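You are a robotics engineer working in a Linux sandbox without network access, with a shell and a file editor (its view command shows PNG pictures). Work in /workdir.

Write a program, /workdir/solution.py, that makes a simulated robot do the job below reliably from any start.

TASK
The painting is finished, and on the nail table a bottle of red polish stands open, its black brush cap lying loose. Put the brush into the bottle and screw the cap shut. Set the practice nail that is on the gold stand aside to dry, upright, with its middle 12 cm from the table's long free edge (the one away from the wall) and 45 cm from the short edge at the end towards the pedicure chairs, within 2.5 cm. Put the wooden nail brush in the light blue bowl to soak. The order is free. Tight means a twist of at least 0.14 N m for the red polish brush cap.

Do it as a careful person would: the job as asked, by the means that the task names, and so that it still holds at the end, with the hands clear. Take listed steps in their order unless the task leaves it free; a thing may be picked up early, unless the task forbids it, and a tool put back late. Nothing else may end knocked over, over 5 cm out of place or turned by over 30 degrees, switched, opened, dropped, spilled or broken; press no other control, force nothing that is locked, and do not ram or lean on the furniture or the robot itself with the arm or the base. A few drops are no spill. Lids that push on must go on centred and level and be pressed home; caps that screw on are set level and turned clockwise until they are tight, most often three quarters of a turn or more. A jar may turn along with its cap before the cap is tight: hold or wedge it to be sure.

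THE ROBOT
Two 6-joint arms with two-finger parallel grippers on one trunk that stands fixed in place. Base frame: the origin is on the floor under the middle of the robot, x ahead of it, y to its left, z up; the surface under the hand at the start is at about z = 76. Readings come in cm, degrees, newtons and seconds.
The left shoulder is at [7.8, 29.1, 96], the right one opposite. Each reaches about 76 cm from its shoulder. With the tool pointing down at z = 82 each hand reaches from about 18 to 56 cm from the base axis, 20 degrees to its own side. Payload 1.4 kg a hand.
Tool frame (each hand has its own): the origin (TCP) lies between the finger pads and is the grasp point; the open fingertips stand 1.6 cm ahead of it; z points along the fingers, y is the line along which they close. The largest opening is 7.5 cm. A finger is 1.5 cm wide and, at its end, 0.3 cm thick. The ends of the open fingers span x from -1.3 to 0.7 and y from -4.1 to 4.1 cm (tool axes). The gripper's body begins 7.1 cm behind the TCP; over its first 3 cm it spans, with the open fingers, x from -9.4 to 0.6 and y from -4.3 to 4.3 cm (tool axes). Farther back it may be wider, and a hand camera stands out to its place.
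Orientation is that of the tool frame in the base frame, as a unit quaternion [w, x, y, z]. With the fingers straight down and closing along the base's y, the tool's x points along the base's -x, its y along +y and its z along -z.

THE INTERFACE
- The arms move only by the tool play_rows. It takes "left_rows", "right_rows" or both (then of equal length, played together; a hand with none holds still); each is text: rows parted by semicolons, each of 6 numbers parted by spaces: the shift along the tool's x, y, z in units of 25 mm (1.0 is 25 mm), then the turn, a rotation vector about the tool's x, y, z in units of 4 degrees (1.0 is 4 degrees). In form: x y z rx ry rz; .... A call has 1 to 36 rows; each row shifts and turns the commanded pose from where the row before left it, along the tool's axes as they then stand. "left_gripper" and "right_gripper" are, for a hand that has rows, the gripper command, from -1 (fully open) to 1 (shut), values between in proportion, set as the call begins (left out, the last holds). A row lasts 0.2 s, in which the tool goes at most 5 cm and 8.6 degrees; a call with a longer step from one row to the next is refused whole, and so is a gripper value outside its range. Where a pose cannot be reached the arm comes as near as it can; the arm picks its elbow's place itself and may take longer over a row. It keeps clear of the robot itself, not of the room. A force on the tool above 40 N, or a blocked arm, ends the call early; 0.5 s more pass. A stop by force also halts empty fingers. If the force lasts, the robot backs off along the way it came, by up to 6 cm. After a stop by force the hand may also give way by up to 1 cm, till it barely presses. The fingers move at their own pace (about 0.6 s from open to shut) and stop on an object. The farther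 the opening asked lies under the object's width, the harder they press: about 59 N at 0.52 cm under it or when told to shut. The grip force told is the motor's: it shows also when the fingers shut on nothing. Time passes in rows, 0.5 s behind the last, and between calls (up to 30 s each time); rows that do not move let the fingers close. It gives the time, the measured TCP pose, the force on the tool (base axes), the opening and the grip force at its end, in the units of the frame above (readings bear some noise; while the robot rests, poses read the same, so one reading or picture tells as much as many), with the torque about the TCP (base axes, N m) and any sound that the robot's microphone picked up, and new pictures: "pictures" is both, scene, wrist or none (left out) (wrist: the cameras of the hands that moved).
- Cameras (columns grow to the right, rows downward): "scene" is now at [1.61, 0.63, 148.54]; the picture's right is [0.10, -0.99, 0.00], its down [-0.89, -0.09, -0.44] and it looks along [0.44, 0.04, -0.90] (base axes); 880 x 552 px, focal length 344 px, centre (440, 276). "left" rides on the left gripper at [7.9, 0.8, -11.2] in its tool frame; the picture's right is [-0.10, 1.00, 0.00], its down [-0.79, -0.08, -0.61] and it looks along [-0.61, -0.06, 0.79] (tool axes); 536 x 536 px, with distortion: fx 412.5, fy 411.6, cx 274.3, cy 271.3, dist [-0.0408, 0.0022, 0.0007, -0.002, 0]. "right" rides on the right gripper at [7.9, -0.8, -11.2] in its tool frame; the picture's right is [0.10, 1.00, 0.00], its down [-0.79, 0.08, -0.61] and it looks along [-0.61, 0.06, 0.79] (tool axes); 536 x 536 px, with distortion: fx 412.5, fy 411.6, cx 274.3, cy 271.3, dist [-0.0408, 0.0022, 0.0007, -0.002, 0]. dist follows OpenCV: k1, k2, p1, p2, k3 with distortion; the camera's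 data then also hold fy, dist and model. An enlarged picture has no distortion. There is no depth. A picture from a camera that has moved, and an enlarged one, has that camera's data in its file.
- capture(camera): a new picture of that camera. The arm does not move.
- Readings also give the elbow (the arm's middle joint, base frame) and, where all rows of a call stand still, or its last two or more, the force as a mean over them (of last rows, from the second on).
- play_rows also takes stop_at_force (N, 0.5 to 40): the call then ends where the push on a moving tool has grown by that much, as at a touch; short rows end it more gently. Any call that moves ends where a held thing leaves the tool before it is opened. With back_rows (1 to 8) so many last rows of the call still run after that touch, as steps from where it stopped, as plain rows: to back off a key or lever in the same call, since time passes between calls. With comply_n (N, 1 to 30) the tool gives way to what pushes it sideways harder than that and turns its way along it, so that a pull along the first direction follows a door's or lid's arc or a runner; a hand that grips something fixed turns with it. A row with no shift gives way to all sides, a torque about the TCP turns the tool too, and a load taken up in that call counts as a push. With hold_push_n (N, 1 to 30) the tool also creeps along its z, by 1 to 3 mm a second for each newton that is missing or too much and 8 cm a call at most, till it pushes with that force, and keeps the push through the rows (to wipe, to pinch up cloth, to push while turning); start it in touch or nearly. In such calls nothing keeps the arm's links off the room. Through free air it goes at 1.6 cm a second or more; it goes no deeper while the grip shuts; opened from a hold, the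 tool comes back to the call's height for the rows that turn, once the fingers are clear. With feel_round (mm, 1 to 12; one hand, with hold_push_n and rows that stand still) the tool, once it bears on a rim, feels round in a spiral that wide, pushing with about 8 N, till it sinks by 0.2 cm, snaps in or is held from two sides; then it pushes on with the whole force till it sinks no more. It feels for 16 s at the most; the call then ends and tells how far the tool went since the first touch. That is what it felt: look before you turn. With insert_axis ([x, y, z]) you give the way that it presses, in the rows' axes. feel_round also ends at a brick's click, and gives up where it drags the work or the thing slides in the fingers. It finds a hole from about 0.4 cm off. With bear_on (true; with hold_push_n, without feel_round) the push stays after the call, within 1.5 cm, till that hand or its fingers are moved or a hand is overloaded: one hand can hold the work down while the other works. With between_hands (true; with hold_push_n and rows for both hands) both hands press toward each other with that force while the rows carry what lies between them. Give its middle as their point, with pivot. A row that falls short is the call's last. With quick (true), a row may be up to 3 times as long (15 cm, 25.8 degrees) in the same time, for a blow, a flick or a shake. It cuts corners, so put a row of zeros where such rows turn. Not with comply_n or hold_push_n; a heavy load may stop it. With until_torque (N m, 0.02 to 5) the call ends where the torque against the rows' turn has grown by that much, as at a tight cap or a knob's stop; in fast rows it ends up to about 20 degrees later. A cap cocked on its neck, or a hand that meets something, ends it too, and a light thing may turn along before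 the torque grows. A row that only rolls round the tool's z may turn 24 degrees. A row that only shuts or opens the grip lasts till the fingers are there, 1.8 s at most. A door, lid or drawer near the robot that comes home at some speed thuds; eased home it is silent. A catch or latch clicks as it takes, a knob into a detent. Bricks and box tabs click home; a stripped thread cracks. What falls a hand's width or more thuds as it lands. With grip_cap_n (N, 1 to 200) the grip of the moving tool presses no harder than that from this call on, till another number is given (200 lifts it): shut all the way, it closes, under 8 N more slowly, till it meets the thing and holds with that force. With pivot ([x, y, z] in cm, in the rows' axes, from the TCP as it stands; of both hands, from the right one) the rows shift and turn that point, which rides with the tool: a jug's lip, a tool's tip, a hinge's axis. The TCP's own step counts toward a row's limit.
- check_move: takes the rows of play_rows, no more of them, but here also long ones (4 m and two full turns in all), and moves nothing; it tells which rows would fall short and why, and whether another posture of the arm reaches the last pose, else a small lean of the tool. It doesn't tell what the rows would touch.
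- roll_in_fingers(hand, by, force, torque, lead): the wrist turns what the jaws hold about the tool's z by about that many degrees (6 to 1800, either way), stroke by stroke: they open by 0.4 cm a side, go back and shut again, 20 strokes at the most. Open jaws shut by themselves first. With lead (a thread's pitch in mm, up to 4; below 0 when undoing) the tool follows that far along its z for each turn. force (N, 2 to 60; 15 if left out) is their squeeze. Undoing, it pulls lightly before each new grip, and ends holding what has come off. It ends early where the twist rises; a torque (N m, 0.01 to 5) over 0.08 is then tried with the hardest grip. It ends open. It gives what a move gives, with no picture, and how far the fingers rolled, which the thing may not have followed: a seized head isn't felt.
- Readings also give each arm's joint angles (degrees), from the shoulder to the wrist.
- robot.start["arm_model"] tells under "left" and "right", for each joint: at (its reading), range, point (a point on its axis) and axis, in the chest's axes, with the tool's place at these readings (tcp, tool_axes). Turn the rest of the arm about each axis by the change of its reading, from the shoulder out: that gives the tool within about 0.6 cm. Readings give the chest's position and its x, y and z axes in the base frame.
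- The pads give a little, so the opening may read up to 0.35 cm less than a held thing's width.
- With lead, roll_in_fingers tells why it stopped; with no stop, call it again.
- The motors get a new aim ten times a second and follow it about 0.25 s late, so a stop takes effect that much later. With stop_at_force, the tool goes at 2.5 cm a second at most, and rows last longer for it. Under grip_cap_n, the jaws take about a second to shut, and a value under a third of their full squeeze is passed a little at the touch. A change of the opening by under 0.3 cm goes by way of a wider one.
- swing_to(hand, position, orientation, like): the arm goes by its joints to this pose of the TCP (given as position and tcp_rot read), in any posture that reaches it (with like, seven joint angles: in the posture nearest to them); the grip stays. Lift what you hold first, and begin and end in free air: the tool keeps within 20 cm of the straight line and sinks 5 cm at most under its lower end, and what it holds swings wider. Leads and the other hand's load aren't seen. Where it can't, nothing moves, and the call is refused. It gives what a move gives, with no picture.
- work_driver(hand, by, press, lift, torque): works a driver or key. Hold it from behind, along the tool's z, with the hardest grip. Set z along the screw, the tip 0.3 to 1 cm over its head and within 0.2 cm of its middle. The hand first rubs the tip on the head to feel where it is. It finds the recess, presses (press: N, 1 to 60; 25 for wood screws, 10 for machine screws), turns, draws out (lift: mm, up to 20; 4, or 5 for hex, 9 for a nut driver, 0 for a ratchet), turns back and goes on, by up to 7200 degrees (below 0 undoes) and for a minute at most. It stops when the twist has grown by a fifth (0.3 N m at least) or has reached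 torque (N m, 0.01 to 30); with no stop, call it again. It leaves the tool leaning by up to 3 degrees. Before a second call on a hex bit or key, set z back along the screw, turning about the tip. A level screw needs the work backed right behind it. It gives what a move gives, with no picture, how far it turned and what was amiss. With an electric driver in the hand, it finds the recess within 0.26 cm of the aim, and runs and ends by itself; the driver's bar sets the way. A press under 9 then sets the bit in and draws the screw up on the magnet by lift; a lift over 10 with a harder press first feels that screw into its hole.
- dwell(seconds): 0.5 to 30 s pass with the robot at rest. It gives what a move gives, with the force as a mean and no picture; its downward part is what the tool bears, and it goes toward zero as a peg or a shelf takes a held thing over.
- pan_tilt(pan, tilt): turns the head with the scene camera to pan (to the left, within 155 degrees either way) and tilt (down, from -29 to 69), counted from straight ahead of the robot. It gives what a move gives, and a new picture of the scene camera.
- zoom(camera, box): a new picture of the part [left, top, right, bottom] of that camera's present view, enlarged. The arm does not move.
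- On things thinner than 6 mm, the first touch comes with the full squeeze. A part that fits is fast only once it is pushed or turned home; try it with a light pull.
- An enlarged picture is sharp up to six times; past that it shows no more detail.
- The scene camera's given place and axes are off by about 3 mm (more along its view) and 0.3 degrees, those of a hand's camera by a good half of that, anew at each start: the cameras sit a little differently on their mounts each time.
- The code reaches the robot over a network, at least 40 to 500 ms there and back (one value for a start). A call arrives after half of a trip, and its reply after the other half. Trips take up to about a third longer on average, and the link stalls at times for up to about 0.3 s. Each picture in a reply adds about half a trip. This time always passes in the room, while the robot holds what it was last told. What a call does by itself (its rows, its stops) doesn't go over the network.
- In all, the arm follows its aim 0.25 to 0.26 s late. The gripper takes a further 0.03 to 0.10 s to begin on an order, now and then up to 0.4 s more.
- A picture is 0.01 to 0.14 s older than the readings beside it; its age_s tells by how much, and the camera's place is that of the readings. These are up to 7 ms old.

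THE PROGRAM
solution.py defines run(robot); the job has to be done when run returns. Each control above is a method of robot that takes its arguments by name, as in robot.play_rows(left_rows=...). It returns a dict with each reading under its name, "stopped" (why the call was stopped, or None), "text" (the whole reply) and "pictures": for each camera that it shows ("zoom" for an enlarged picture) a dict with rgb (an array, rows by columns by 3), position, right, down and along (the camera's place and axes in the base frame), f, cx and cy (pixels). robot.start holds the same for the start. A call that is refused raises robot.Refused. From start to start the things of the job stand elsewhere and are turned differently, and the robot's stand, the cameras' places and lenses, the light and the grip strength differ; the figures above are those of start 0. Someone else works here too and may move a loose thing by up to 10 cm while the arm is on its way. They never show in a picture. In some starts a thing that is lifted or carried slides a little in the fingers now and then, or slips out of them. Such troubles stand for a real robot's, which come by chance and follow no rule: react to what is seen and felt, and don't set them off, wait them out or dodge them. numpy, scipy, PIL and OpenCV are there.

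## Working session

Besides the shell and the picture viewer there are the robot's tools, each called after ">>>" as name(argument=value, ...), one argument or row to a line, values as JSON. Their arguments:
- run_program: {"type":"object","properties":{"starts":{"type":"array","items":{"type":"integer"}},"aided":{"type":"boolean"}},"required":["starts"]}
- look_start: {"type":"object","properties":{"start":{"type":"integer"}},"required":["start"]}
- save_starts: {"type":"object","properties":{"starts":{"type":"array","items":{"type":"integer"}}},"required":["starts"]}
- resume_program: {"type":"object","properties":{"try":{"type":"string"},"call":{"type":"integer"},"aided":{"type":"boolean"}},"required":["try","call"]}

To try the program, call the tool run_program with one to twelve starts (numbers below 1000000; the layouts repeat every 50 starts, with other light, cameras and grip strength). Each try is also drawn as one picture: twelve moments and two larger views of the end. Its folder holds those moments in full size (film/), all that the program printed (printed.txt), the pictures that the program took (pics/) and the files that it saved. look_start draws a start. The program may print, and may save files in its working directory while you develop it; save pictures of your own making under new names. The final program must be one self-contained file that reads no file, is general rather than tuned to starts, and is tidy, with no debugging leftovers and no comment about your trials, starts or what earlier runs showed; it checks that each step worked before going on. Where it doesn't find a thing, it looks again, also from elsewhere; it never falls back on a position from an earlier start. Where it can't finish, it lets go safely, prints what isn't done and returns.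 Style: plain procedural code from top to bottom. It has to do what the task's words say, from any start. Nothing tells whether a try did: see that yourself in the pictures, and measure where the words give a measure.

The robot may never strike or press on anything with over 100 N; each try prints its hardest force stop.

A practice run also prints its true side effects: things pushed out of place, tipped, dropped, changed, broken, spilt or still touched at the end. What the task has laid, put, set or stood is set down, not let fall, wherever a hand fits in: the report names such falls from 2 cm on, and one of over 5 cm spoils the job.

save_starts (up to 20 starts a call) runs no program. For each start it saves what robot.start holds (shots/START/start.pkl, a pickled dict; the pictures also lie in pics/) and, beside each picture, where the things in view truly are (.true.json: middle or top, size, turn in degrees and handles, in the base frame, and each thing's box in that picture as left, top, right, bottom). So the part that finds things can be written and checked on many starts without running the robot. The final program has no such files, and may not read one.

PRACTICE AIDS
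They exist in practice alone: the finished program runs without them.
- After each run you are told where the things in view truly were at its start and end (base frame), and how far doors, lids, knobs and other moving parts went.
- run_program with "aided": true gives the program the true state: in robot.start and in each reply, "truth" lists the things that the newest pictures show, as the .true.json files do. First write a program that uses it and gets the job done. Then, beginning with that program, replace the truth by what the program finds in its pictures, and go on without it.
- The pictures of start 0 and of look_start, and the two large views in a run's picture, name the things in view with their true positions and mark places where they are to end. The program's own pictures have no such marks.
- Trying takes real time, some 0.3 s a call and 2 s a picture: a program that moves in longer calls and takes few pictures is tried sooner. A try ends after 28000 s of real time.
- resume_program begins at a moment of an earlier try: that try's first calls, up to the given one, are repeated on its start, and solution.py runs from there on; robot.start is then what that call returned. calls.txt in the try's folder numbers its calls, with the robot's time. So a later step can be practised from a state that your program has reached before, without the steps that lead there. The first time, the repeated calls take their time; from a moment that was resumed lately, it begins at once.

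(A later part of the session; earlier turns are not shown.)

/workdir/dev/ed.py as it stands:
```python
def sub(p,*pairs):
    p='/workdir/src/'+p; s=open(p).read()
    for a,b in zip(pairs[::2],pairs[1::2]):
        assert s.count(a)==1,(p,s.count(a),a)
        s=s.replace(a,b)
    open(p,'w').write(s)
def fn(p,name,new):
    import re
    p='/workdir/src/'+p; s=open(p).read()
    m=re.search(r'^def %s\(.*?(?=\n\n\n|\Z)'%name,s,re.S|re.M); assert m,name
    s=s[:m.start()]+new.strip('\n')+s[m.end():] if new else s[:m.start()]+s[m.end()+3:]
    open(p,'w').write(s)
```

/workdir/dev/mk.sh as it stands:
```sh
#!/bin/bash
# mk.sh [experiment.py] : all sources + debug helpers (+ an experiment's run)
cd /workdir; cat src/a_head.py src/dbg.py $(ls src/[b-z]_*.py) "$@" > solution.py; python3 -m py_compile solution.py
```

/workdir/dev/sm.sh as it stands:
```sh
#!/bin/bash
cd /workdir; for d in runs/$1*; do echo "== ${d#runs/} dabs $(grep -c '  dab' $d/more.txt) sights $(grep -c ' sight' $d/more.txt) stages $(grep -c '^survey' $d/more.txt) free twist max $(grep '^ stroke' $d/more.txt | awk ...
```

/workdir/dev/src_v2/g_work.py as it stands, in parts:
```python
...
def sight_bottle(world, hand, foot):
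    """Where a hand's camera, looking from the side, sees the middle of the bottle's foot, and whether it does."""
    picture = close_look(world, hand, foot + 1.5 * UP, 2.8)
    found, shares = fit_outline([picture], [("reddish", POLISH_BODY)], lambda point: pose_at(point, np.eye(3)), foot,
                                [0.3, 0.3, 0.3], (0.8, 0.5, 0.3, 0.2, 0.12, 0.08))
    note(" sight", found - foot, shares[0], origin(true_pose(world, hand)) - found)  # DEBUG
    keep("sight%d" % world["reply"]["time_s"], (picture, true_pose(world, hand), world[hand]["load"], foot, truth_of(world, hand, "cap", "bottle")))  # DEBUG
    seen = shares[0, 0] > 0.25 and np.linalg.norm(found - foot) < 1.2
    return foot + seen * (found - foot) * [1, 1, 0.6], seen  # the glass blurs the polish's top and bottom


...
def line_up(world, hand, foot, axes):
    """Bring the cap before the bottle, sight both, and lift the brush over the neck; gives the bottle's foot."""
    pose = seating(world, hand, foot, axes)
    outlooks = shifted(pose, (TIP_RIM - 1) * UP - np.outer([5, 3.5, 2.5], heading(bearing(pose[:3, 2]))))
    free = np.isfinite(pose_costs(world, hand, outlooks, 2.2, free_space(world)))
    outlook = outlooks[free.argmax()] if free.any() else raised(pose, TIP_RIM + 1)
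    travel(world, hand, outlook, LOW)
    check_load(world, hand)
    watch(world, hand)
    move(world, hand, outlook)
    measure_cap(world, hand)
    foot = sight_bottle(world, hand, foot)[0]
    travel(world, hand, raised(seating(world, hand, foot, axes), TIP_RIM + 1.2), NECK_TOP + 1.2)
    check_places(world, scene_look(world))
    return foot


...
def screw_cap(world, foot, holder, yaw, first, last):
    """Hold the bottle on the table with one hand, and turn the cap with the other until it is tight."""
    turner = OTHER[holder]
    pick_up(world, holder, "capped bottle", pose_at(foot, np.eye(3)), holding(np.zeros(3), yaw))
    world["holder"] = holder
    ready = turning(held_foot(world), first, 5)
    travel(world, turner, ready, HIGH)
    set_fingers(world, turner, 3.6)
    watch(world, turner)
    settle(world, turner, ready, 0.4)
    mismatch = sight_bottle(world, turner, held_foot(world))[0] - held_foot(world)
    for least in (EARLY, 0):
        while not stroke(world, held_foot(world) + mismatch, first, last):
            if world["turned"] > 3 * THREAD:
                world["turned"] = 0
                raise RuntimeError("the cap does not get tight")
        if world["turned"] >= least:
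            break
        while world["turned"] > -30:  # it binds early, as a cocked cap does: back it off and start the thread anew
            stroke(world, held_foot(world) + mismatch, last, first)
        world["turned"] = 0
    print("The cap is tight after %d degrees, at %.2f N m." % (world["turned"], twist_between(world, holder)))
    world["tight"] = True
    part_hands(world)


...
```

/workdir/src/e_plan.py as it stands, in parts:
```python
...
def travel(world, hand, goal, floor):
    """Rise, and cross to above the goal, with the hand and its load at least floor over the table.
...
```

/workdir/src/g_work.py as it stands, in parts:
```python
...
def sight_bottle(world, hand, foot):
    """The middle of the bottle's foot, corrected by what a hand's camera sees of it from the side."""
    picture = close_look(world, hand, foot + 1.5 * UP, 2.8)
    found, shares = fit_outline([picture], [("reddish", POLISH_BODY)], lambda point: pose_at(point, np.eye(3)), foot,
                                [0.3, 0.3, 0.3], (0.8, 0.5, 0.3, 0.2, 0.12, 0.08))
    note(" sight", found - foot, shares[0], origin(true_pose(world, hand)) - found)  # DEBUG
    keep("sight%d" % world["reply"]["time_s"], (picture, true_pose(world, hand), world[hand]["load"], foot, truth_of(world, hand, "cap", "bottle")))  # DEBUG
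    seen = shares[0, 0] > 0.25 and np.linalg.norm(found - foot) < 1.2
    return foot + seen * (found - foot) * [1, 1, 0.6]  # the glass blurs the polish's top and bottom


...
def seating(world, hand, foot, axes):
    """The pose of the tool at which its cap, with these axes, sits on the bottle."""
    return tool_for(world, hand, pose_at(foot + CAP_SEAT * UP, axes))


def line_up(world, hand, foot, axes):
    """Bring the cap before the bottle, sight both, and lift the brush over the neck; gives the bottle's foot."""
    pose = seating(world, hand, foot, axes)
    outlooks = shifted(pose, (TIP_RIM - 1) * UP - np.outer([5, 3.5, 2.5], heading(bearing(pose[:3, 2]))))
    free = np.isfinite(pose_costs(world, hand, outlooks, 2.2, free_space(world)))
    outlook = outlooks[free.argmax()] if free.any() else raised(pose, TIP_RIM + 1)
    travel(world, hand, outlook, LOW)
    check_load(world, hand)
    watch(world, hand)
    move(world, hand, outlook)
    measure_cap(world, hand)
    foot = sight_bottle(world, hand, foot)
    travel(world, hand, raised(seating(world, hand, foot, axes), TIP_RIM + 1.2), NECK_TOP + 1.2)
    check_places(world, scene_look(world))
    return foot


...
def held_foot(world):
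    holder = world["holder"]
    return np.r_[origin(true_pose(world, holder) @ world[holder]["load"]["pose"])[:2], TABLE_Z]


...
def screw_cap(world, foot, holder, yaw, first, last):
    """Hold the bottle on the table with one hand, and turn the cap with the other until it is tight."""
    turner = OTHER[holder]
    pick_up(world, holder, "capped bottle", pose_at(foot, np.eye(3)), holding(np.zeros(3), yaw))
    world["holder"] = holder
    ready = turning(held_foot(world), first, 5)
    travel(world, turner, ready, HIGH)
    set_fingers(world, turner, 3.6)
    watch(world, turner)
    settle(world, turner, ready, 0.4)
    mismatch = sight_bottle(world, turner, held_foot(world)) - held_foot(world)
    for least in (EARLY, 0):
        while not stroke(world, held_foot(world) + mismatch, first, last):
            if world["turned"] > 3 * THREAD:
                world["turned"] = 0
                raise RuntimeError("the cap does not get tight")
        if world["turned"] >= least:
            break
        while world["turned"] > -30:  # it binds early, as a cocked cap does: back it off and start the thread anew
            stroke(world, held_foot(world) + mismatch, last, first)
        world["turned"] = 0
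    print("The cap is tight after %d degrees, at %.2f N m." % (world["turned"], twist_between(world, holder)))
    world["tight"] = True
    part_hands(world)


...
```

```bash
cd /workdir && python3 - <<'E'
exec(open('/workdir/dev/ed.py').read())
sub('g_work.py',
'''    """The middle of the bottle's foot, corrected by what a hand's camera sees of it from the side."""''',
'''    """The middle of the bottle's foot, corrected by a hand's side view of it, and whether it was seen there."""''',
'''    return foot + seen * (found - foot) * [1, 1, 0.6]  #''','''    return foot + seen * (found - foot) * [1, 1, 0.6], seen  #''',
'''    foot = sight_bottle(world, hand, foot)
    travel(''','''    foot = sight_bottle(world, hand, foot)[0]
    travel(''',
'''        foot = sight_bottle(world, hand, foot)
        seat = seating(world, hand, foot, axes)
        if miss[2] > 0.85 or''','''        foot, seen = sight_bottle(world, hand, foot)
        seat = seating(world, hand, foot, axes)
        if not seen or miss[2] > 0.85 or''',
'''sight_bottle(world, turner, held_foot(world)) - held_foot(world)''','''sight_bottle(world, turner, held_foot(world))[0] - held_foot(world)''')
E
dev/mk.sh
```

```text
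(no output)
```

>>> run_program(
  starts=[2000,2001,2002,2003,2004,2005,2006,2007,2008,2009,2010,2011],
)

```text
start 2000: the program ran to its end; ended at 459 s after 306 calls; force stops 0; side effects: none; picture: runs/055_start2000/film.png
truly, at the start (base frame, cm): red polish middle [37.4, 3.0, 78.4], turned -71.0 degrees; practice nail on the gold stand middle [60.5, -12.4, 77.3], turned 7.0 degrees; nail table top [65.5, -2.5, 76.0], turned 0.0 degrees; nail brush middle [57.6, 18.0, 77.7], turned 130.0 degrees; soak bowl middle [45.2, -13.1, 78.8], turned -115.0 degrees; red polish brush cap middle [44.6, -2.1, 77.1], turned 3.0 degrees; pink polish brush cap middle [60.0, 5.0, 80.2], turned -90.0 degrees; pink polish middle [60.0, 5.0, 78.4], turned -90.0 degrees; coral polish brush cap middle [66.0, -2.0, 80.2], turned -70.0 degrees; practice nail on the grey stand middle [59.7, -18.5, 77.3], turned 0.0 degrees; coral polish middle [66.0, -2.0, 78.4], turned -70.0 degrees
truly, at the end (base frame, cm): red polish middle [37.9, 2.6, 78.4], turned -72.0 degrees; practice nail on the gold stand middle [39.8, 25.4, 77.3], turned -2.0 degrees; nail table top [65.5, -2.5, 76.0], turned 0.0 degrees; nail brush middle [45.2, -13.1, 79.4], turned 138.0 degrees; soak bowl middle [45.2, -13.1, 78.8], turned -115.0 degrees
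truly, parts that move: nail lamp key slides from 0 (shut) to 2 (open) mm: -0 at the start, -0 to -0 on the way, -0 at the end
The cap is tight after 372 degrees, at 0.69 N m.
All three jobs are done.

start 2001: the program ran to its end; ended at 535 s after 366 calls; force stops 0; side effects: none; picture: runs/055_start2001/film.png
truly, at the start (base frame, cm): red polish middle [62.4, 10.9, 78.4], turned -159.0 degrees; practice nail on the gold stand middle [58.3, -10.1, 77.3], turned 89.0 degrees; nail table top [70.5, -7.5, 76.0], turned 0.0 degrees; nail brush middle [69.9, 18.5, 77.7], turned -20.0 degrees; soak bowl middle [51.5, -28.6, 78.8], turned 16.0 degrees; red polish brush cap middle [50.3, -10.1, 77.1], turned 0.0 degrees; pink polish brush cap middle [65.0, 0.0, 80.2], turned -90.0 degrees; practice nail on the grey stand middle [64.7, -23.5, 77.3], turned 0.0 degrees; pink polish middle [65.0, 0.0, 78.4], turned -90.0 degrees
truly, at the end (base frame, cm): red polish middle [63.1, 10.9, 78.4], turned -162.0 degrees; practice nail on the gold stand middle [45.1, 20.3, 77.3], turned 135.0 degrees; nail table top [70.5, -7.5, 76.0], turned 0.0 degrees; nail brush middle [51.4, -28.4, 79.4], turned -109.0 degrees; soak bowl middle [51.5, -28.6, 78.8], turned 16.0 degrees
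truly, parts that move: nail lamp key slides from 0 (shut) to 2 (open) mm: -0 at the start, -0 to -0 on the way, -0 at the end
The cap is tight after 367 degrees, at 0.77 N m.
Setback in screwing the red polish shut: the capped bottle is not where it was seen.
All three jobs are done.

start 2002: the program ran to its end; ended at 617 s after 385 calls; force stops 0; side effects: none; picture: runs/055_start2002/film.png
truly, at the start (base frame, cm): red polish middle [49.2, 1.9, 78.4], turned 147.0 degrees; practice nail on the gold stand middle [61.5, -0.4, 77.3], turned -43.0 degrees; nail table top [60.5, -7.5, 76.0], turned 0.0 degrees; nail brush middle [57.7, 14.5, 77.7], turned -51.0 degrees; soak bowl middle [40.8, -26.8, 78.8], turned 148.0 degrees; red polish brush cap middle [40.3, -10.1, 77.1], turned 0.0 degrees; pink polish brush cap middle [55.0, 0.0, 80.2], turned -90.0 degrees; pink polish middle [55.0, 0.0, 78.4], turned -90.0 degrees; coral polish brush cap middle [61.0, -7.0, 80.2], turned -70.0 degrees; coral polish middle [61.0, -7.0, 78.4], turned -70.0 degrees; practice nail on the black stand middle [55.9, -31.0, 77.3], turned 0.0 degrees
truly, at the end (base frame, cm): red polish middle [50.1, 2.3, 78.4], turned 158.0 degrees; practice nail on the gold stand middle [35.1, 20.5, 77.3], turned 67.0 degrees; nail table top [60.5, -7.5, 76.0], turned 0.0 degrees; nail brush middle [40.7, -27.0, 79.3], turned -175.0 degrees; soak bowl middle [40.8, -26.8, 78.8], turned 148.0 degrees
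truly, parts that move: nail lamp key slides from 0 (shut) to 2 (open) mm: -0 at the start, -0 to -0 on the way, -0 at the end
The cap is tight after 370 degrees, at 0.59 N m.
All three jobs are done.

start 2003: the program ran to its end; ended at 548 s after 368 calls; force stops 0; side effects: none; picture: runs/055_start2003/film.png
truly, at the start (base frame, cm): red polish middle [64.9, 0.7, 78.4], turned -19.0 degrees; practice nail on the gold stand middle [61.5, -23.1, 77.3], turned 98.0 degrees; nail table top [70.5, -12.5, 76.0], turned 0.0 degrees; nail brush middle [68.1, 12.7, 77.7], turned -91.0 degrees; soak bowl middle [47.7, -38.1, 78.8], turned 21.0 degrees; red polish brush cap middle [50.3, -15.1, 77.1], turned 0.0 degrees; pink polish brush cap middle [65.0, -5.0, 80.2], turned -90.0 degrees; pink polish middle [65.0, -5.0, 78.4], turned -90.0 degrees; practice nail on the grey stand middle [64.7, -28.5, 77.3], turned 0.0 degrees
truly, at the end (base frame, cm): red polish middle [65.8, 0.4, 78.4], turned -40.0 degrees; practice nail on the gold stand middle [44.6, 14.9, 77.3], turned 163.0 degrees; nail table top [70.5, -12.5, 76.0], turned 0.0 degrees; nail brush middle [47.8, -38.0, 79.4], turned -180.0 degrees; soak bowl middle [47.7, -38.1, 78.8], turned 21.0 degrees
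truly, parts that move: nail lamp key slides from 0 (shut) to 2 (open) mm: -0 at the start, -0 to -0 on the way, -0 at the end
The cap is tight after 367 degrees, at 0.66 N m.
Setback in putting the nail brush in the bowl: the brush is no longer where it was.
All three jobs are done.

start 2004: the program ran to its end; ended at 536 s after 359 calls; force stops 0; side effects: none; picture: runs/055_start2004/film.png
truly, at the start (base frame, cm): red polish middle [47.0, 18.9, 78.4], turned -62.0 degrees; practice nail on the gold stand middle [55.1, -4.6, 77.3], turned 89.0 degrees; nail table top [65.5, -7.5, 76.0], turned 0.0 degrees; nail brush middle [59.3, 26.5, 77.7], turned 113.0 degrees; soak bowl middle [43.1, -23.0, 78.8], turned 28.0 degrees; red polish brush cap middle [45.3, -10.1, 77.1], turned 0.0 degrees; pink polish brush cap middle [60.0, 0.0, 80.2], turned -90.0 degrees; pink polish middle [60.0, 0.0, 78.4], turned -90.0 degrees; coral polish brush cap middle [66.0, -7.0, 80.2], turned -70.0 degrees; coral polish middle [66.0, -7.0, 78.4], turned -70.0 degrees
truly, at the end (base frame, cm): red polish middle [47.0, 19.1, 78.4], turned -67.0 degrees; practice nail on the gold stand middle [39.7, 19.6, 77.3], turned 58.0 degrees; nail table top [65.5, -7.5, 76.0], turned 0.0 degrees; nail brush middle [38.7, -29.9, 79.3], turned -165.0 degrees; soak bowl middle [38.7, -29.9, 78.8], turned 29.0 degrees
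truly, parts that move: nail lamp key slides from 0 (shut) to 2 (open) mm: -0 at the start, -0 to -0 on the way, -0 at the end; massage lotion pump slides from 0 (shut) to 13 (open) mm: -0 at the start, -0 to -0 on the way, -0 at the end
The cap is tight after 375 degrees, at 0.58 N m.
All three jobs are done.

start 2005: the program ran to its end; ended at 586 s after 405 calls; force stops 1, the hardest at 40 N; side effects: none; picture: runs/055_start2005/film.png
truly, at the start (base frame, cm): red polish middle [54.9, 0.3, 78.4], turned 145.0 degrees; practice nail on the gold stand middle [52.3, -15.5, 77.3], turned -108.0 degrees; nail table top [70.5, -7.5, 76.0], turned 0.0 degrees; nail brush middle [65.8, 21.5, 77.7], turned 166.0 degrees; soak bowl middle [39.7, -22.6, 78.8], turned -80.0 degrees; red polish brush cap middle [50.3, -10.1, 77.1], turned 0.0 degrees; pink polish brush cap middle [65.0, 0.0, 80.2], turned -90.0 degrees
truly, at the end (base frame, cm): red polish middle [55.2, 0.4, 78.4], turned 155.0 degrees; practice nail on the gold stand middle [44.8, 20.0, 77.3], turned 13.0 degrees; nail table top [70.5, -7.5, 76.0], turned 0.0 degrees; nail brush middle [39.6, -23.0, 79.3], turned 111.0 degrees; soak bowl middle [39.7, -22.6, 78.8], turned -80.0 degrees
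truly, parts that move: nail lamp key slides from 0 (shut) to 2 (open) mm: -0 at the start, -0 to -0 on the way, -0 at the end
The cap is tight after 385 degrees, at 0.58 N m.
Setback in screwing the red polish shut: the left arm stopped short (stopped in row 2 (left hand): the force on the tool passed its limit at 40 N (the readings are from after the stop)).
Setback in putting the nail brush in the bowl: the left arm stopped short (stopped in row 12 (left hand): the held thing left the tool).
All three jobs are done.

start 2006: the program ran to its end; ended at 612 s after 380 calls; force stops 0; side effects: none; picture: runs/055_start2006/film.png
truly, at the start (base frame, cm): red polish middle [56.8, 7.6, 78.4], turned -80.0 degrees; practice nail on the gold stand middle [52.8, -2.1, 77.3], turned -52.0 degrees; nail table top [65.5, -7.5, 76.0], turned 0.0 degrees; nail brush middle [65.8, 21.4, 77.7], turned 53.0 degrees; soak bowl middle [46.4, -20.4, 78.8], turned 59.0 degrees; red polish brush cap middle [45.3, -10.1, 77.1], turned 0.0 degrees; pink polish brush cap middle [60.0, 0.0, 80.2], turned -90.0 degrees; pink polish middle [60.0, 0.0, 78.4], turned -90.0 degrees; coral polish brush cap middle [66.0, -7.0, 80.2], turned -70.0 degrees; practice nail on the grey stand middle [59.7, -23.5, 77.3], turned 0.0 degrees
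truly, at the end (base frame, cm): red polish middle [57.2, 6.9, 78.4], turned -82.0 degrees; practice nail on the gold stand middle [40.0, 20.1, 77.3], turned -58.0 degrees; nail table top [65.5, -7.5, 76.0], turned 0.0 degrees; nail brush middle [46.5, -20.5, 79.4], turned 3.0 degrees; soak bowl middle [46.4, -20.4, 78.8], turned 59.0 degrees
truly, parts that move: nail lamp key slides from 0 (shut) to 2 (open) mm: -0 at the start, -0 to -0 on the way, -0 at the end
The cap is tight after 390 degrees, at 0.61 N m.
Setback in setting the practice nail aside: the stand is not where it was seen.
All three jobs are done.

start 2007: the program ran to its end; ended at 590 s after 336 calls; force stops 0; side effects: none; picture: runs/055_start2007/film.png
truly, at the start (base frame, cm): red polish middle [50.7, 9.4, 78.4], turned -10.0 degrees; practice nail on the gold stand middle [52.0, -15.4, 77.3], turned -176.0 degrees; nail table top [65.5, -7.5, 76.0], turned 0.0 degrees; nail brush middle [58.5, 24.3, 77.7], turned 171.0 degrees; soak bowl middle [42.2, -34.6, 78.8], turned -91.0 degrees; red polish brush cap middle [45.3, -10.1, 77.1], turned 0.0 degrees; pink polish brush cap middle [60.0, 0.0, 80.2], turned -90.0 degrees; practice nail on the grey stand middle [59.7, -23.5, 77.3], turned 0.0 degrees; pink polish middle [60.0, 0.0, 78.4], turned -90.0 degrees; coral polish brush cap middle [66.0, -7.0, 80.2], turned -70.0 degrees; coral polish middle [66.0, -7.0, 78.4], turned -70.0 degrees
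truly, at the end (base frame, cm): red polish middle [51.3, 10.5, 78.4], turned -7.0 degrees; practice nail on the gold stand middle [40.1, 20.2, 77.3], turned -131.0 degrees; nail table top [65.5, -7.5, 76.0], turned 0.0 degrees; nail brush middle [42.3, -34.7, 79.4], turned -166.0 degrees; soak bowl middle [42.2, -34.6, 78.8], turned -91.0 degrees
truly, parts that move: nail lamp key slides from 0 (shut) to 2 (open) mm: -0 at the start, -0 to -0 on the way, -0 at the end; massage lotion pump slides from 0 (shut) to 13 (open) mm: -0 at the start, -0 to -0 on the way, -0 at the end
The cap is tight after 392 degrees, at 0.55 N m.
All three jobs are done.

start 2008: the program ran to its end; ended at 495 s after 315 calls; force stops 0; side effects: none; picture: runs/055_start2008/film.png
truly, at the start (base frame, cm): red polish middle [52.5, 18.5, 78.4], turned 43.0 degrees; practice nail on the gold stand middle [59.1, -0.2, 77.3], turned -30.0 degrees; nail table top [70.5, -2.5, 76.0], turned 0.0 degrees; nail brush middle [67.0, 13.9, 77.7], turned -11.0 degrees; soak bowl middle [49.6, -22.9, 78.8], turned 27.0 degrees; red polish brush cap middle [50.3, -5.1, 77.1], turned 0.0 degrees; pink polish brush cap middle [65.0, 5.0, 80.2], turned -90.0 degrees; pink polish middle [65.0, 5.0, 78.4], turned -90.0 degrees
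truly, at the end (base frame, cm): red polish middle [53.0, 18.7, 78.4], turned 45.0 degrees; practice nail on the gold stand middle [45.4, 24.8, 77.3], turned -33.0 degrees; nail table top [70.5, -2.5, 76.0], turned 0.0 degrees; nail brush middle [43.0, -30.0, 79.4], turned 180.0 degrees; soak bowl middle [43.1, -30.1, 78.8], turned 28.0 degrees
truly, parts that move: nail lamp key slides from 0 (shut) to 2 (open) mm: -0 at the start, -0 to -0 on the way, -0 at the end
The cap is tight after 377 degrees, at 0.62 N m.
All three jobs are done.

start 2009: the program ran to its end; ended at 548 s after 328 calls; force stops 0; side effects: none; picture: runs/055_start2009/film.png
truly, at the start (base frame, cm): red polish middle [32.6, -6.7, 78.4], turned -180.0 degrees; practice nail on the gold stand middle [61.7, -2.5, 77.3], turned -70.0 degrees; nail table top [60.5, -12.5, 76.0], turned 0.0 degrees; nail brush middle [58.8, 4.3, 77.7], turned -166.0 degrees; soak bowl middle [35.3, -24.4, 78.8], turned -131.0 degrees; red polish brush cap middle [40.3, -15.1, 77.1], turned 0.0 degrees; pink polish brush cap middle [55.0, -5.0, 80.2], turned -90.0 degrees; pink polish middle [55.0, -5.0, 78.4], turned -90.0 degrees; coral polish brush cap middle [61.0, -12.0, 80.2], turned -70.0 degrees; practice nail on the grey stand middle [54.7, -28.5, 77.3], turned 0.0 degrees; coral polish middle [61.0, -12.0, 78.4], turned -70.0 degrees; practice nail on the black stand middle [55.9, -36.0, 77.3], turned 0.0 degrees; practice nail on the green stand middle [65.0, -25.0, 77.3], turned 0.0 degrees
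truly, at the end (base frame, cm): red polish middle [33.3, -5.9, 78.4], turned -173.0 degrees; practice nail on the gold stand middle [35.3, 15.0, 77.3], turned -96.0 degrees; nail table top [60.5, -12.5, 76.0], turned 0.0 degrees; nail brush middle [35.3, -24.2, 79.4], turned 90.0 degrees; soak bowl middle [35.3, -24.4, 78.8], turned -131.0 degrees
truly, parts that move: nail lamp key slides from 0 (shut) to 2 (open) mm: -0 at the start, -0 to -0 on the way, -0 at the end
The cap is tight after 367 degrees, at 0.61 N m.
All three jobs are done.

start 2010: the program ran to its end; ended at 549 s after 339 calls; force stops 0; side effects: none; picture: runs/055_start2010/film.png
truly, at the start (base frame, cm): red polish middle [38.2, 6.8, 78.4], turned -157.0 degrees; practice nail on the gold stand middle [46.5, -6.1, 77.3], turned 38.0 degrees; nail table top [60.5, -2.5, 76.0], turned 0.0 degrees; nail brush middle [64.4, 9.3, 77.7], turned 14.0 degrees; soak bowl middle [32.0, -15.6, 78.8], turned 127.0 degrees; red polish brush cap middle [40.3, -5.1, 77.1], turned 0.0 degrees; pink polish brush cap middle [55.0, 5.0, 80.2], turned -90.0 degrees; pink polish middle [55.0, 5.0, 78.4], turned -90.0 degrees; practice nail on the grey stand middle [54.7, -18.5, 77.3], turned 0.0 degrees; coral polish brush cap middle [61.0, -2.0, 80.2], turned -70.0 degrees; coral polish middle [61.0, -2.0, 78.4], turned -70.0 degrees; practice nail on the black stand middle [55.9, -26.0, 77.3], turned 0.0 degrees
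truly, at the end (base frame, cm): red polish middle [38.2, 6.6, 78.4], turned -152.0 degrees; practice nail on the gold stand middle [34.9, 25.7, 77.3], turned 84.0 degrees; nail table top [60.5, -2.5, 76.0], turned 0.0 degrees; nail brush middle [31.8, -15.8, 79.3], turned -91.0 degrees; soak bowl middle [32.0, -15.6, 78.8], turned 127.0 degrees
truly, parts that move: nail lamp key slides from 0 (shut) to 2 (open) mm: -0 at the start, -0 to -0 on the way, -0 at the end
The cap is tight after 372 degrees, at 0.68 N m.
All three jobs are done.

start 2011: the program ran to its end; ended at 681 s after 445 calls; force stops 0; side effects: none; picture: runs/055_start2011/film.png
truly, at the start (base frame, cm): red polish middle [40.7, 17.9, 78.4], turned -7.0 degrees; practice nail on the gold stand middle [56.1, 4.4, 77.3], turned 132.0 degrees; nail table top [65.8, 12.7, 76.0], turned 45.0 degrees; nail brush middle [33.7, 29.5, 77.7], turned 12.0 degrees; soak bowl middle [60.9, -22.9, 78.8], turned -10.0 degrees; pink polish brush cap middle [56.6, 14.1, 80.2], turned -45.0 degrees; pink polish middle [56.6, 14.1, 78.4], turned -45.0 degrees; red polish brush cap middle [53.3, -3.4, 77.1], turned 45.0 degrees; nail lamp middle [56.6, 42.4, 80.8], turned 45.0 degrees; yellow hand towel middle [28.7, 54.4, 76.3], its own corners [[28.3, 32.9, 76.3], [48.7, 52.5, 76.3], [29.5, 73.9, 76.3], [9.1, 54.3, 76.3]], 100% lying open; coral polish brush cap middle [65.8, 13.4, 80.2], turned -25.0 degrees; coral polish middle [65.8, 13.4, 78.4], turned -25.0 degrees
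truly, at the end (base frame, cm): red polish middle [42.7, 19.2, 78.4], turned -16.0 degrees; practice nail on the gold stand middle [29.0, 13.9, 77.3], turned 23.0 degrees; nail table top [65.8, 12.7, 76.0], turned 45.0 degrees; nail brush middle [61.0, -23.0, 79.4], turned -166.0 degrees; soak bowl middle [60.9, -22.9, 78.8], turned -10.0 degrees
truly, parts that move: nail lamp key slides from 0 (shut) to 2 (open) mm: -0 at the start, -0 to -0 on the way, -0 at the end; massage lotion pump slides from 0 (shut) to 13 (open) mm: -0 at the start, -0 to -0 on the way, -0 at the end; dial turns from 0 (shut) to 355 (open) degrees: 0 at the start, 0 to 0 on the way, 0 at the end
Setback in screwing the red polish shut: the cap does not go down on the bottle.
The cap is tight after 387 degrees, at 0.61 N m.
All three jobs are done.
```

```bash
cd /workdir && dev/sm.sh 055; echo; grep -n -B14 -A14 "STOP.*40 N" runs/055_start2005/more.txt | cut -c1-220; echo; grep -E "grip cap|in hand|sight|dab|entered|pushed|SETBACK|hangs|survey|direct|relay" runs/055_start2011/more.txt | cut -c1-160 | head -60
```

```text
== 055_start2000 dabs 7 sights 3 stages 6 free twist max 0.11
 firm 372.50 [0. 0.25 0.26 0.23 0.53 0.69] None None
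== 055_start2001 dabs 2 sights 3 stages 10 free twist max 0.11
 firm 367.50 [0. 0.24 0.54 0.77] None None
SETBACK 376.40 the capped bottle is not where it was seen
== 055_start2002 dabs 4 sights 3 stages 10 free twist max 0.11
 firm 370.00 [0. 0.28 0.26 0.39 0.59] None None
 room capped bottle [-1.85 3.2 0.] 2.17 50.80
 room capped bottle [-3.2 1.85 0.] 2.17 48.26
 room capped bottle [-3.7 0. 0.] 2.17 48.10
 room coral bottle [-3.2 -1.85 0.] 2.77 45.48
 room coral bottle [-1.85 -3.2 0.] 2.77 42.08
 room coral bottle [-0. -3.7 0.] 2.77 41.41
 room pink bottle [-0. -3.7 0.] 7.70 10.76
== 055_start2003 dabs 8 sights 3 stages 9 free twist max 0.09
 firm 367.50 [0.06 0.24 0.39 0.66] None None
SETBACK 455.90 the brush is no longer where it was
== 055_start2004 dabs 15 sights 4 stages 7 free twist max 0.11
 firm 375.00 [0. 0.23 0.26 0.26 0.41 0.49 0.58] None None
== 055_start2005 dabs 4 sights 3 stages 10 free twist max 0.11
 firm 385.00 [0. 0.29 0.49 0.49 0.53 0.39 0.22 0.16 0.19 0.47 0.58] None None
SETBACK 418.90 the left arm stopped short (stopped in row 2 (left hand): the force on the tool passed its limit at 40 N (the readings are from after t
SETBACK 490.20 the left arm stopped short (stopped in row 12 (left hand): the held thing left the tool)
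== 055_start2006 dabs 2 sights 3 stages 10 free twist max 0.08
 firm 390.00 [0. 0.23 0.23 0.3 0.52 0.42 0.41 0.26 0.28 0.06 0.29 0.53 0.61] None None
SETBACK 562.60 the stand is not where it was seen
== 055_start2007 dabs 2 sights 3 stages 8 free twist max 0.12
 firm 392.50 [0. 0.23 0.27 0.29 0.24 0.52 0.49 0.34 0.29 0.11 0.1 0.3 0.48 0.55] None None
== 055_start2008 dabs 2 sights 3 stages 7 free twist max 0.09
 firm 377.50 [0.05 0.24 0.3 0.25 0.38 0.45 0.53 0.62] None None
== 055_start2009 dabs 3 sights 3 stages 8 free twist max 0.1
 firm 367.50 [0.06 0.26 0.39 0.61] None None
== 055_start2010 dabs 5 sights 3 stages 8 free twist max 0.1
 firm 372.50 [0.09 0.26 0.39 0.49 0.62 0.68] None None
== 055_start2011 dabs 9 sights 5 stages 10 free twist max 0.09
SETBACK 192.20 the cap does not go down on the bottle
 firm 387.50 [0.04 0.25 0.24 0.26 0.2 0.1 0.16 0.34 0.45 0.46 0.56 0.61] None None

641-   bare brush 0.00
642-   bare bowl 0.18
643-look left 5 5 37.53 [-0.06 -0.22 0.01 -0.03 0.03 -0.03] [0.53 0.6 -0.56 1.12 1.34 1.39]
644-   drive left [-1. 1. 1. -1. -1. -1.] [-0.22 0.32 -0. 0.63 -0. -0.29] [0.03 0.06 -0.3 -0.13 -0.03 0.11] [0.09 0.69 0.7 0.42 0.36 0.19]
645-  move left [55.44 0.49 79.5] [0.15 -0.32 0.46]
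646-   drive left [-1. 1. 0.86 1. -0.94 -1.] [-0.1 0.43 -0.01 0.64 0.11 -0.08] [-0.1 0.26 -0.3 0.25 -0.03 -0.06] [0.15 0.79 0.7 0.23 0.36 0.28]
647-  move left [55.44 0.49 79.5] [0.17 -0.28 0.48]
648-   drive left [-1. 1. 0.63 1. 0.15 -1.] [-0.09 0.33 -0.02 0.64 0.21 0.13] [-0.16 0.51 -0.31 0.63 0.03 -0.11] [0.18 0.91 0.69 0.43 0.33 0.3]
649-  move left [55.44 0.49 79.5] [0.2 -0.26 0.42]
650-   drive left [-1. 1. 0.34 1. 1. 0.32] [-0.08 0.33 -0.03 0.54 0.11 0.03] [-0.22 0.71 -0.32 1.01 0.16 -0.03] [0.21 1.01 0.69 0.56 0.34 0.26]
651-  move left [55.44 0.49 79.5] [0.23 -0.22 0.4]
652-   drive left [-1. 1. 1. -1. 1. 0.8] [0.14 1.57 0.62 0.26 0.33 0.05] [-0.27 0.91 -0.34 1.34 0.23 -0.01] [0.24 1.1 0.68 0.56 0.38 0.27]
653-  move left [55.44 0.49 77.8] [0.74 -0.44 1.92]
654- down [0.74 -0.44 1.92]
655:STOP left stopped in row 2 (left hand): the force on the tool passed its limit at 40 N (the readings are from after the stop); the commanded pose is now the measured one [] [29.4 54.7 76.5 9.7 79.1 -13.2]
656-SETBACK 418.90 the left arm stopped short (stopped in row 2 (left hand): the force on the tool passed its limit at 40 N (the readings are from after the stop))
657-   drive left [-0.19 -1. -1. 1. 0.66 0.21] [0.18 -1.16 0.63 -1.93 -0.43 -0.08] [-0.27 0.91 -0.34 1.34 0.23 -0.01] [0.24 1.1 0.68 0.56 0.38 0.27]
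658-  move left [55.73 0.5 82.74] [-0.41 0.59 -1.09]
659-  travel left 14.00 24.26
660-   drive left [-1. -1. 1. 1. 1. 1.] [0.22 0.34 0.57 -1.66 -0.45 0.06] [-0.16 0.49 0.04 0.92 -0.04 -0.06] [0.23 1.1 0.5 0.35 0.29 0.26]
661-    part pink bottle pink [65.04 0.19 -4.33] 0.52 0.78
662-    part pink bottle pink [65.03 0.18 -0.57] 0.48 0.77
663-    part pink bottle pink [65.03 0.2 2.33] 0.53 0.77
664-    part pink bottle pink [65.03 0.2 -0.6] 0.55 0.76
665-    part coral bottle coral [71.09 -6.88 0.39] 0.58 0.77
666-    part coral bottle coral [71.09 -6.88 -3.74] 0.58 0.79
667-    part coral bottle coral [71.09 -6.89 1.56] 0.61 0.79
668-    part coral bottle coral [71.1 -6.87 1.27] 0.59 0.78
669-    part capped bottle black [71.42 -6.85 -2.98] 0.73 0.84

survey | pink bottle [55.7 14.6] [1.25] | coral bottle [64.1 13.8] [0.94] | bottle [40.3 18.4] [1.16 1.43] | cap [52.7 -2.7] [1.34 1.23] | stand [55.7 4.9] [1.2
 relay left [180. 38. 0. 0.] [40. 0. 77.19] 3.60
 grip cap 2.08 [0.05 -0.05 -0.11] [-0.3, -0.2, 1.8]
survey | pink bottle [32. 78.] [1.25] | cap [40.3 -0.2] [1.36 1.23] missing []
 direct cap right [180. -33. 0. 0.] 3.60
 grip cap 2.06 [0.09 -0.02 0.01] [-4.2, -1.0, 1.6]
 in hand [-0.09 -0.06 0. 0.77 -1.95 -1.33] [0.55 0.94] tilt 93.16 None
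 in hand [-0.01 0.06 -0.03 0. -1.11 -0.07] [0.56 0.94] tilt 0.96 None
 sight [0.03 0. -0.] [0.72] [-5.63 -0.98 8.62]
  dab 0 [0. 0.] [0.01 0.06 4.23] [0.2 0.33 3.58] None
  dab 1 [-0.1 -0.05] [-0.16 -0.12 3.84] [-0.09 0.01 3.6] None
  dab 2 [0.2 -0.03] [0.2 0.05 4.08] [0.24 0.06 3.62] None
  dab 3 [-0.35 -0.05] [-0.41 -0.23 3.59] [-0.5 -0.11 2.68] None
 entered [0.03 0.01 -0.01]
 sight [0.15 -0.01 0.32] [0.38] [-1.09 -0.01 6.8]
  dab 0 [0. 0.] [0.05 0.33 1.32] [0.13 0.2 0.27] None
  dab 1 [0. 0.] [-0.02 -0.06 0.57] [0.09 0.19 0.39] None
  dab 2 [-0.1 -0.03] [-0.22 -0.27 0.78] [-0.12 -0.18 -0.5] None
 pushed [-0.03 0.06 0.07] None
 hangs on 0.06
SETBACK 192.20 the cap does not go down on the bottle
survey | pink bottle [55.7 14.6] [1.29] | bottle [41.8 19.1] [1.19 1.43] missing []
 direct cap right [180. -33. 0. 0.] 3.60
 grip cap 2.05 [0.04 -0.03 0.03] [-5.0, -1.1, 3.9]
 in hand [-0.02 -0.09 0.2 0.17 -1.37 -0.2] [0.59 0.94] tilt 94.15 None
 in hand [-0.05 0.06 -0.06 -0.11 0.25 0.12] [0.67 0.75] tilt 0.54 None
 sight [-0. 0.05 0.03] [0.61] [-5.04 -3.45 8.05]
  dab 0 [0. 0.] [0.03 -0.14 3.82] [-0.06 -0.11 2.91] None
 entered [-0.02 -0.12 -0.41]
 sight [0.13 0.01 0.1] [0.66] [-0.94 -0.47 6.71]
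  dab 0 [0. 0.] [-0.01 -0.07 0.64] [-0.04 -0.08 -0.1] None
 pushed [0.17 0.26 0.73] None
survey | capped bottle [42.1 19.2] [1.14 2.42] missing ['bottle', 'cap']
 direct capped bottle left [0. 0. 0. 0.] 3.17
 grip capped bottle 3.32 [-0.02 0.09 -0.17] [-2.1, -0.1, 1.3]
survey | pink bottle [32. 78.] [1.45] | capped bottle [40.9 11.] [1.18 2.5] missing []
 grip capped bottle 3.31 [-0.06 0.01 -0.26] [-1.5, 0.4, 1.5]
 sight [-0.08 0.11 0.18] [0.45] [-0.01 -5.27 8.91]
survey | pink bottle [32.5 77.1] [1.13] | capped bottle [40.5 10.9] [1.14 2.19] missing []
 direct capped bottle left [0. 0. 0. 0.] 3.17
 grip capped bottle 3.28 [-0.23 -0.02 -0.44] [-2.8, 1.6, 1.7]
survey | pink bottle [55.7 14.6] [1.21] | capped bottle [42.2 19.6] [1.14 2.11] missing []
 relay left [0. 0. 0. 0.] [40. 10. 76.] 6.64
survey | brush [40.1 10.] [1.67] missing []
 direct brush right [0. 28. 0. 0.] 6.58
survey | brush [62.1 -23.] [1.22] missing []
 direct stand left [0. 38. 0. 0.] 3.92
survey | stand [28.6 14.4] [1.38] missing []
```

```bash
cd /workdir && grep -n -E " (39[0-9]|40[0-9]|41[0-9])\.[0-9]+ s" runs/055_start2005/calls.txt | tr '\n' ';' | cut -c1-900; echo; ls runs/055_start2005/pics | grep left | grep png | tr '\n' ' '
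```

```text
263:263 393.0 s play_rows;264:264 393.0 s capture;265:265 393.2 s zoom;266:266 393.3 s zoom;267:267 393.4 s zoom;268:268 393.6 s zoom;269:269 394.1 s zoom;270:270 401.0 s play_rows;271:271 402.3 s play_rows;272:272 402.4 s capture;273:273 402.5 s capture;274:274 404.2 s play_rows;275:275 404.2 s capture;276:276 404.4 s capture;277:277 405.2 s play_rows;278:278 406.2 s play_rows;279:279 407.6 s play_rows;280:280 409.3 s play_rows;281:281 412.7 s play_rows;282:282 412.8 s capture;283:283 412.9 s capture;284:284 413.7 s play_rows;285:285 414.5 s play_rows;286:286 415.2 s play_rows;287:287 416.0 s play_rows;288:288 417.8 s play_rows;289:289 418.9 s play_rows;

000_left.png 018_left.png 020_left.png 023_left.png 026_left.png 143_left.png 146_left.png 154_left.png 170_left.png 173_left.png 306_left.png 309_left.png 316_left.png 364_left.png 367_left.png 387_left.png 390_left.png 398_left.png 
```

```bash
cd /workdir && ls runs/055_start2005/pics | grep png | tr '\n' ' '; ls runs/055_start2005/film; ls runs/053_start1069/pics | grep png | tr '\n' ' '; grep -h "^ down" runs/0[45]*/log.txt | sed 's/.*\[//; s/\]//' | awk '{print $3}' | sort -g | tail -25 | tr '\n' ' '; grep -h "^ down" runs/0[45]*/log.txt | wc -l
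```

```text
000_left.png 000_right.png 000_scene.png 005_scene.png 006_scene.png 007_scene.png 008_scene.png 009_scene.png 010_zoom.png 011_zoom.png 012_zoom.png 013_zoom.png 014_zoom.png 015_zoom.png 018_left.png 020_left.png 023_left.png 026_left.png 030_right.png 033_right.png 035_right.png 038_right.png 044_scene.png 045_right.png 047_scene.png 048_right.png 057_scene.png 058_right.png 069_scene.png 070_zoom.png 071_zoom.png 072_zoom.png 073_zoom.png 074_zoom.png 075_zoom.png 080_scene.png 081_right.png 083_scene.png 084_right.png 092_right.png 093_zoom.png 097_scene.png 098_right.png 100_right.png 101_zoom.png 102_right.png 103_zoom.png 105_scene.png 112_right.png 113_zoom.png 133_scene.png 134_zoom.png 135_zoom.png 136_zoom.png 137_zoom.png 138_zoom.png 142_scene.png 143_left.png 145_scene.png 146_left.png 153_scene.png 154_left.png 161_scene.png 162_zoom.png 163_zoom.png 164_zoom.png 165_zoom.png 166_zoom.png 169_scene.png 170_left.png 172_scene.png 173_left.png 182_scene.png 183_right.png 186_right.png 187_zoom.png 297_scene.png 298_zoom.png 299_zoom.png 300_zoom.png 301_zoom.png 302_zoom.png 305_scene.png 306_left.png 308_scene.png 309_left.png 315_scene.png 316_left.png 328_scene.png 329_zoom.png 330_zoom.png 331_zoom.png 332_zoom.png 333_zoom.png 336_scene.png 337_right.png 339_scene.png 340_right.png 348_scene.png 349_right.png 355_scene.png 356_zoom.png 357_zoom.png 358_zoom.png 359_zoom.png 360_zoom.png 363_scene.png 364_left.png 366_scene.png 367_left.png 378_scene.png 379_zoom.png 380_zoom.png 381_zoom.png 382_zoom.png 383_zoom.png 386_scene.png 387_left.png 389_scene.png 390_left.png 397_scene.png 398_left.png 407_scene.png 408_zoom.png 409_zoom.png 410_zoom.png 411_zoom.png 412_zoom.png 415_scene.png 416_right.png 418_scene.png 419_right.png 425_scene.png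 426_right.png 433_scene.png 434_zoom.png 435_zoom.png 436_zoom.png 437_zoom.png 438_zoom.png 00_0s.png
01_23s.png
02_86s.png
03_132s.png
04_207s.png
05_273s.png
06_377s.png
07_413s.png
08_477s.png
09_513s.png
10_569s.png
11_586s.png
000_left.png 000_right.png 000_scene.png 004_scene.png 005_scene.png 006_scene.png 010_scene.png 011_scene.png 012_scene.png 013_scene.png 014_scene.png 015_zoom.png 016_zoom.png 017_zoom.png 018_zoom.png 019_zoom.png 020_zoom.png 025_scene.png 026_zoom.png 027_zoom.png 028_zoom.png 029_zoom.png 035_left.png 038_left.png 040_left.png 043_left.png 047_right.png 051_right.png 053_right.png 056_right.png 062_scene.png 063_right.png 068_scene.png 069_zoom.png 070_zoom.png 071_zoom.png 072_zoom.png 073_zoom.png 074_zoom.png 078_scene.png 079_zoom.png 080_zoom.png 081_zoom.png 082_zoom.png 088_scene.png 089_right.png 091_scene.png 092_right.png 100_scene.png 101_right.png 109_scene.png 110_zoom.png 111_zoom.png 112_zoom.png 113_zoom.png 114_zoom.png 115_zoom.png 119_scene.png 120_zoom.png 121_zoom.png 122_zoom.png 123_zoom.png 131_scene.png 132_right.png 134_scene.png 135_right.png 142_right.png 143_zoom.png 146_scene.png 147_right.png 149_right.png 150_zoom.png 151_right.png 152_zoom.png 154_scene.png 160_right.png 161_zoom.png 181_right.png 182_zoom.png 193_scene.png 194_zoom.png 195_zoom.png 196_zoom.png 197_zoom.png 198_zoom.png 201_scene.png 202_zoom.png 203_zoom.png 204_zoom.png 205_zoom.png 211_scene.png 212_right.png 214_scene.png 215_right.png 221_scene.png 222_right.png 229_scene.png 230_zoom.png 231_zoom.png 232_zoom.png 233_zoom.png 234_zoom.png 237_scene.png 238_zoom.png 239_zoom.png 240_zoom.png 241_zoom.png 247_scene.png 248_right.png 250_scene.png 251_right.png 258_scene.png 259_left.png 261_left.png 262_zoom.png 364_scene.png 365_zoom.png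 366_zoom.png 367_zoom.png 368_zoom.png 369_zoom.png 372_scene.png 373_zoom.png 374_zoom.png 375_zoom.png 376_zoom.png 381_scene.png 382_right.png 384_scene.png 385_right.png 391_scene.png 392_right.png 399_scene.png 400_zoom.png 401_zoom.png 402_zoom.png 403_zoom.png 404_zoom.png 405_zoom.png 407_scene.png 408_right.png 416_scene.png 417_zoom.png 418_zoom.png 419_zoom.png 420_zoom.png 421_zoom.png 424_scene.png 425_zoom.png 426_zoom.png 427_zoom.png 428_zoom.png 433_scene.png 434_right.png 436_scene.png 437_right.png 446_scene.png 447_zoom.png 448_zoom.png 449_zoom.png 450_zoom.png 451_zoom.png 454_scene.png 455_zoom.png 456_zoom.png 457_zoom.png 458_zoom.png 463_scene.png 464_right.png 466_scene.png 467_right.png 477_scene.png 478_right.png 484_scene.png 485_zoom.png 486_zoom.png 487_zoom.png 488_zoom.png 489_zoom.png 492_scene.png 493_zoom.png 494_zoom.png 495_zoom.png 496_zoom.png 502_scene.png 503_right.png 505_scene.png 506_right.png 512_scene.png 513_right.png 519_scene.png 520_zoom.png 521_zoom.png 522_zoom.png 523_zoom.png 524_zoom.png 527_scene.png 528_zoom.png 529_zoom.png 530_zoom.png 531_zoom.png 536_scene.png 537_right.png 539_scene.png 540_right.png 546_scene.png 547_right.png 553_scene.png 554_zoom.png 555_zoom.png 556_zoom.png 557_zoom.png 558_zoom.png 561_scene.png 562_zoom.png 563_zoom.png 564_zoom.png 565_zoom.png 0.49 0.5 0.51 0.52 0.52 0.53 0.58 0.6 0.6 0.62 0.63 0.67 0.68 0.7 0.76 0.79 1.04 1.36 1.38 1.43 1.58 1.69 1.71 1.83 1.92 349
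```

```bash
cd /workdir && python3 - <<'E'
import glob,re
for f in sorted(glob.glob('runs/0[45]*/log.txt')):
    last=''
    L=open(f).read().split('\n')
    for i,l in enumerate(L):
        if l.startswith(' grip'): last=l[:24]
        if l.startswith(' down'):
            z=float(re.findall(r'\[([^\]]*)\]',l)[0].split()[-1])
            if z>0.6: print(f[5:-8],last,l,'|',[x for x in L[i:] if x.startswith('survey')][:1], i, len(L))
E
```

```text
045_start194  grip cap 2.08 [-0.07 0.  down [-0.35 -0.19 0.79] | ['survey | cap [39.3 -5.3] [1.43 1.34] missing []'] 23 52
046_start1008  grip brush 3.54 [-0.08   down [0.42 -0.47 1.43] | ['survey | brush [50.2 -10.2] [1.56] missing []'] 62 84
048_start1017  grip brush 3.55 [-0.11   down [0.32 -0.27 0.67] | ['survey | brush [40.2 -26.6] [1.35] missing []'] 48 70
048_start1019  grip capped bottle 3.32  down [1.53 0.13 1.83] | ['survey | capped bottle [38.9 -19.2] [1.12 2.34] missing []'] 49 106
048_start1062  grip brush 3.55 [0.04 -  down [0.17 -0.17 0.7] | ['survey | brush [44.9 -14.7] [1.41] missing []'] 51 72
049_start1022  grip brush 3.56 [0.01 -  down [0.32 -0.36 1.58] | ['survey | brush [46.4 -19.1] [1.38] missing []'] 56 68
049_start1028  grip stand 3.64 [0.04 -  down [-0.04 0.23 0.62] | ['survey | stand [34.8 14.3] [1.17] missing []'] 65 69
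049_start1030  grip brush 3.53 [0.06 -  down [0.3 0.16 1.04] | ['survey | brush [61.5 -25.5] [0.62] missing []'] 97 101
051_start1020  grip brush 3.56 [-0.06   down [0.1 -0.05 0.76] | ['survey | brush [-2.3 -51.7] [0.6] missing []'] 75 111
052_start1039  grip capped bottle 3.14  down [0.24 -0.44 1.38] | ['survey | capped bottle [32. 16.7] [0.89 3.2] missing []'] 42 80
053_start1069  grip capped bottle 3.28  down [1.3 -0.31 1.69] | ['survey | capped bottle [35.8 -19.2] [1.03 2.58] missing []'] 69 116
053_start1070  grip brush 3.55 [0.04 0  down [-0.27 -0.19 0.63] | ['survey | brush [5.4 -51.6] [1.64] missing []'] 89 93
053_start1081  grip brush 3.51 [-0.05   down [-0.06 -0.12 0.68] | ['survey | brush [63.4 -18.4] [0.65] missing []'] 92 104
053_start1096  grip cap 2.05 [-0.08 0.  down [0.04 0.16 1.36] | ['survey | cap [45.2 -4.9] [1.43 1.36] missing []'] 17 106
055_start2004  grip cap 2.07 [-0.13 -0  down [-0.01 -0.13 1.71] | ['survey | cap [41.5 -1.5] [1.41 1.36] | bowl [38.5 -29.4] [1.43] missing []'] 18 80
055_start2005  grip capped bottle 3.33  down [0.74 -0.44 1.92] | ['survey | capped bottle [56.6 -1.] [1.41 1.8] missing []'] 63 102
```

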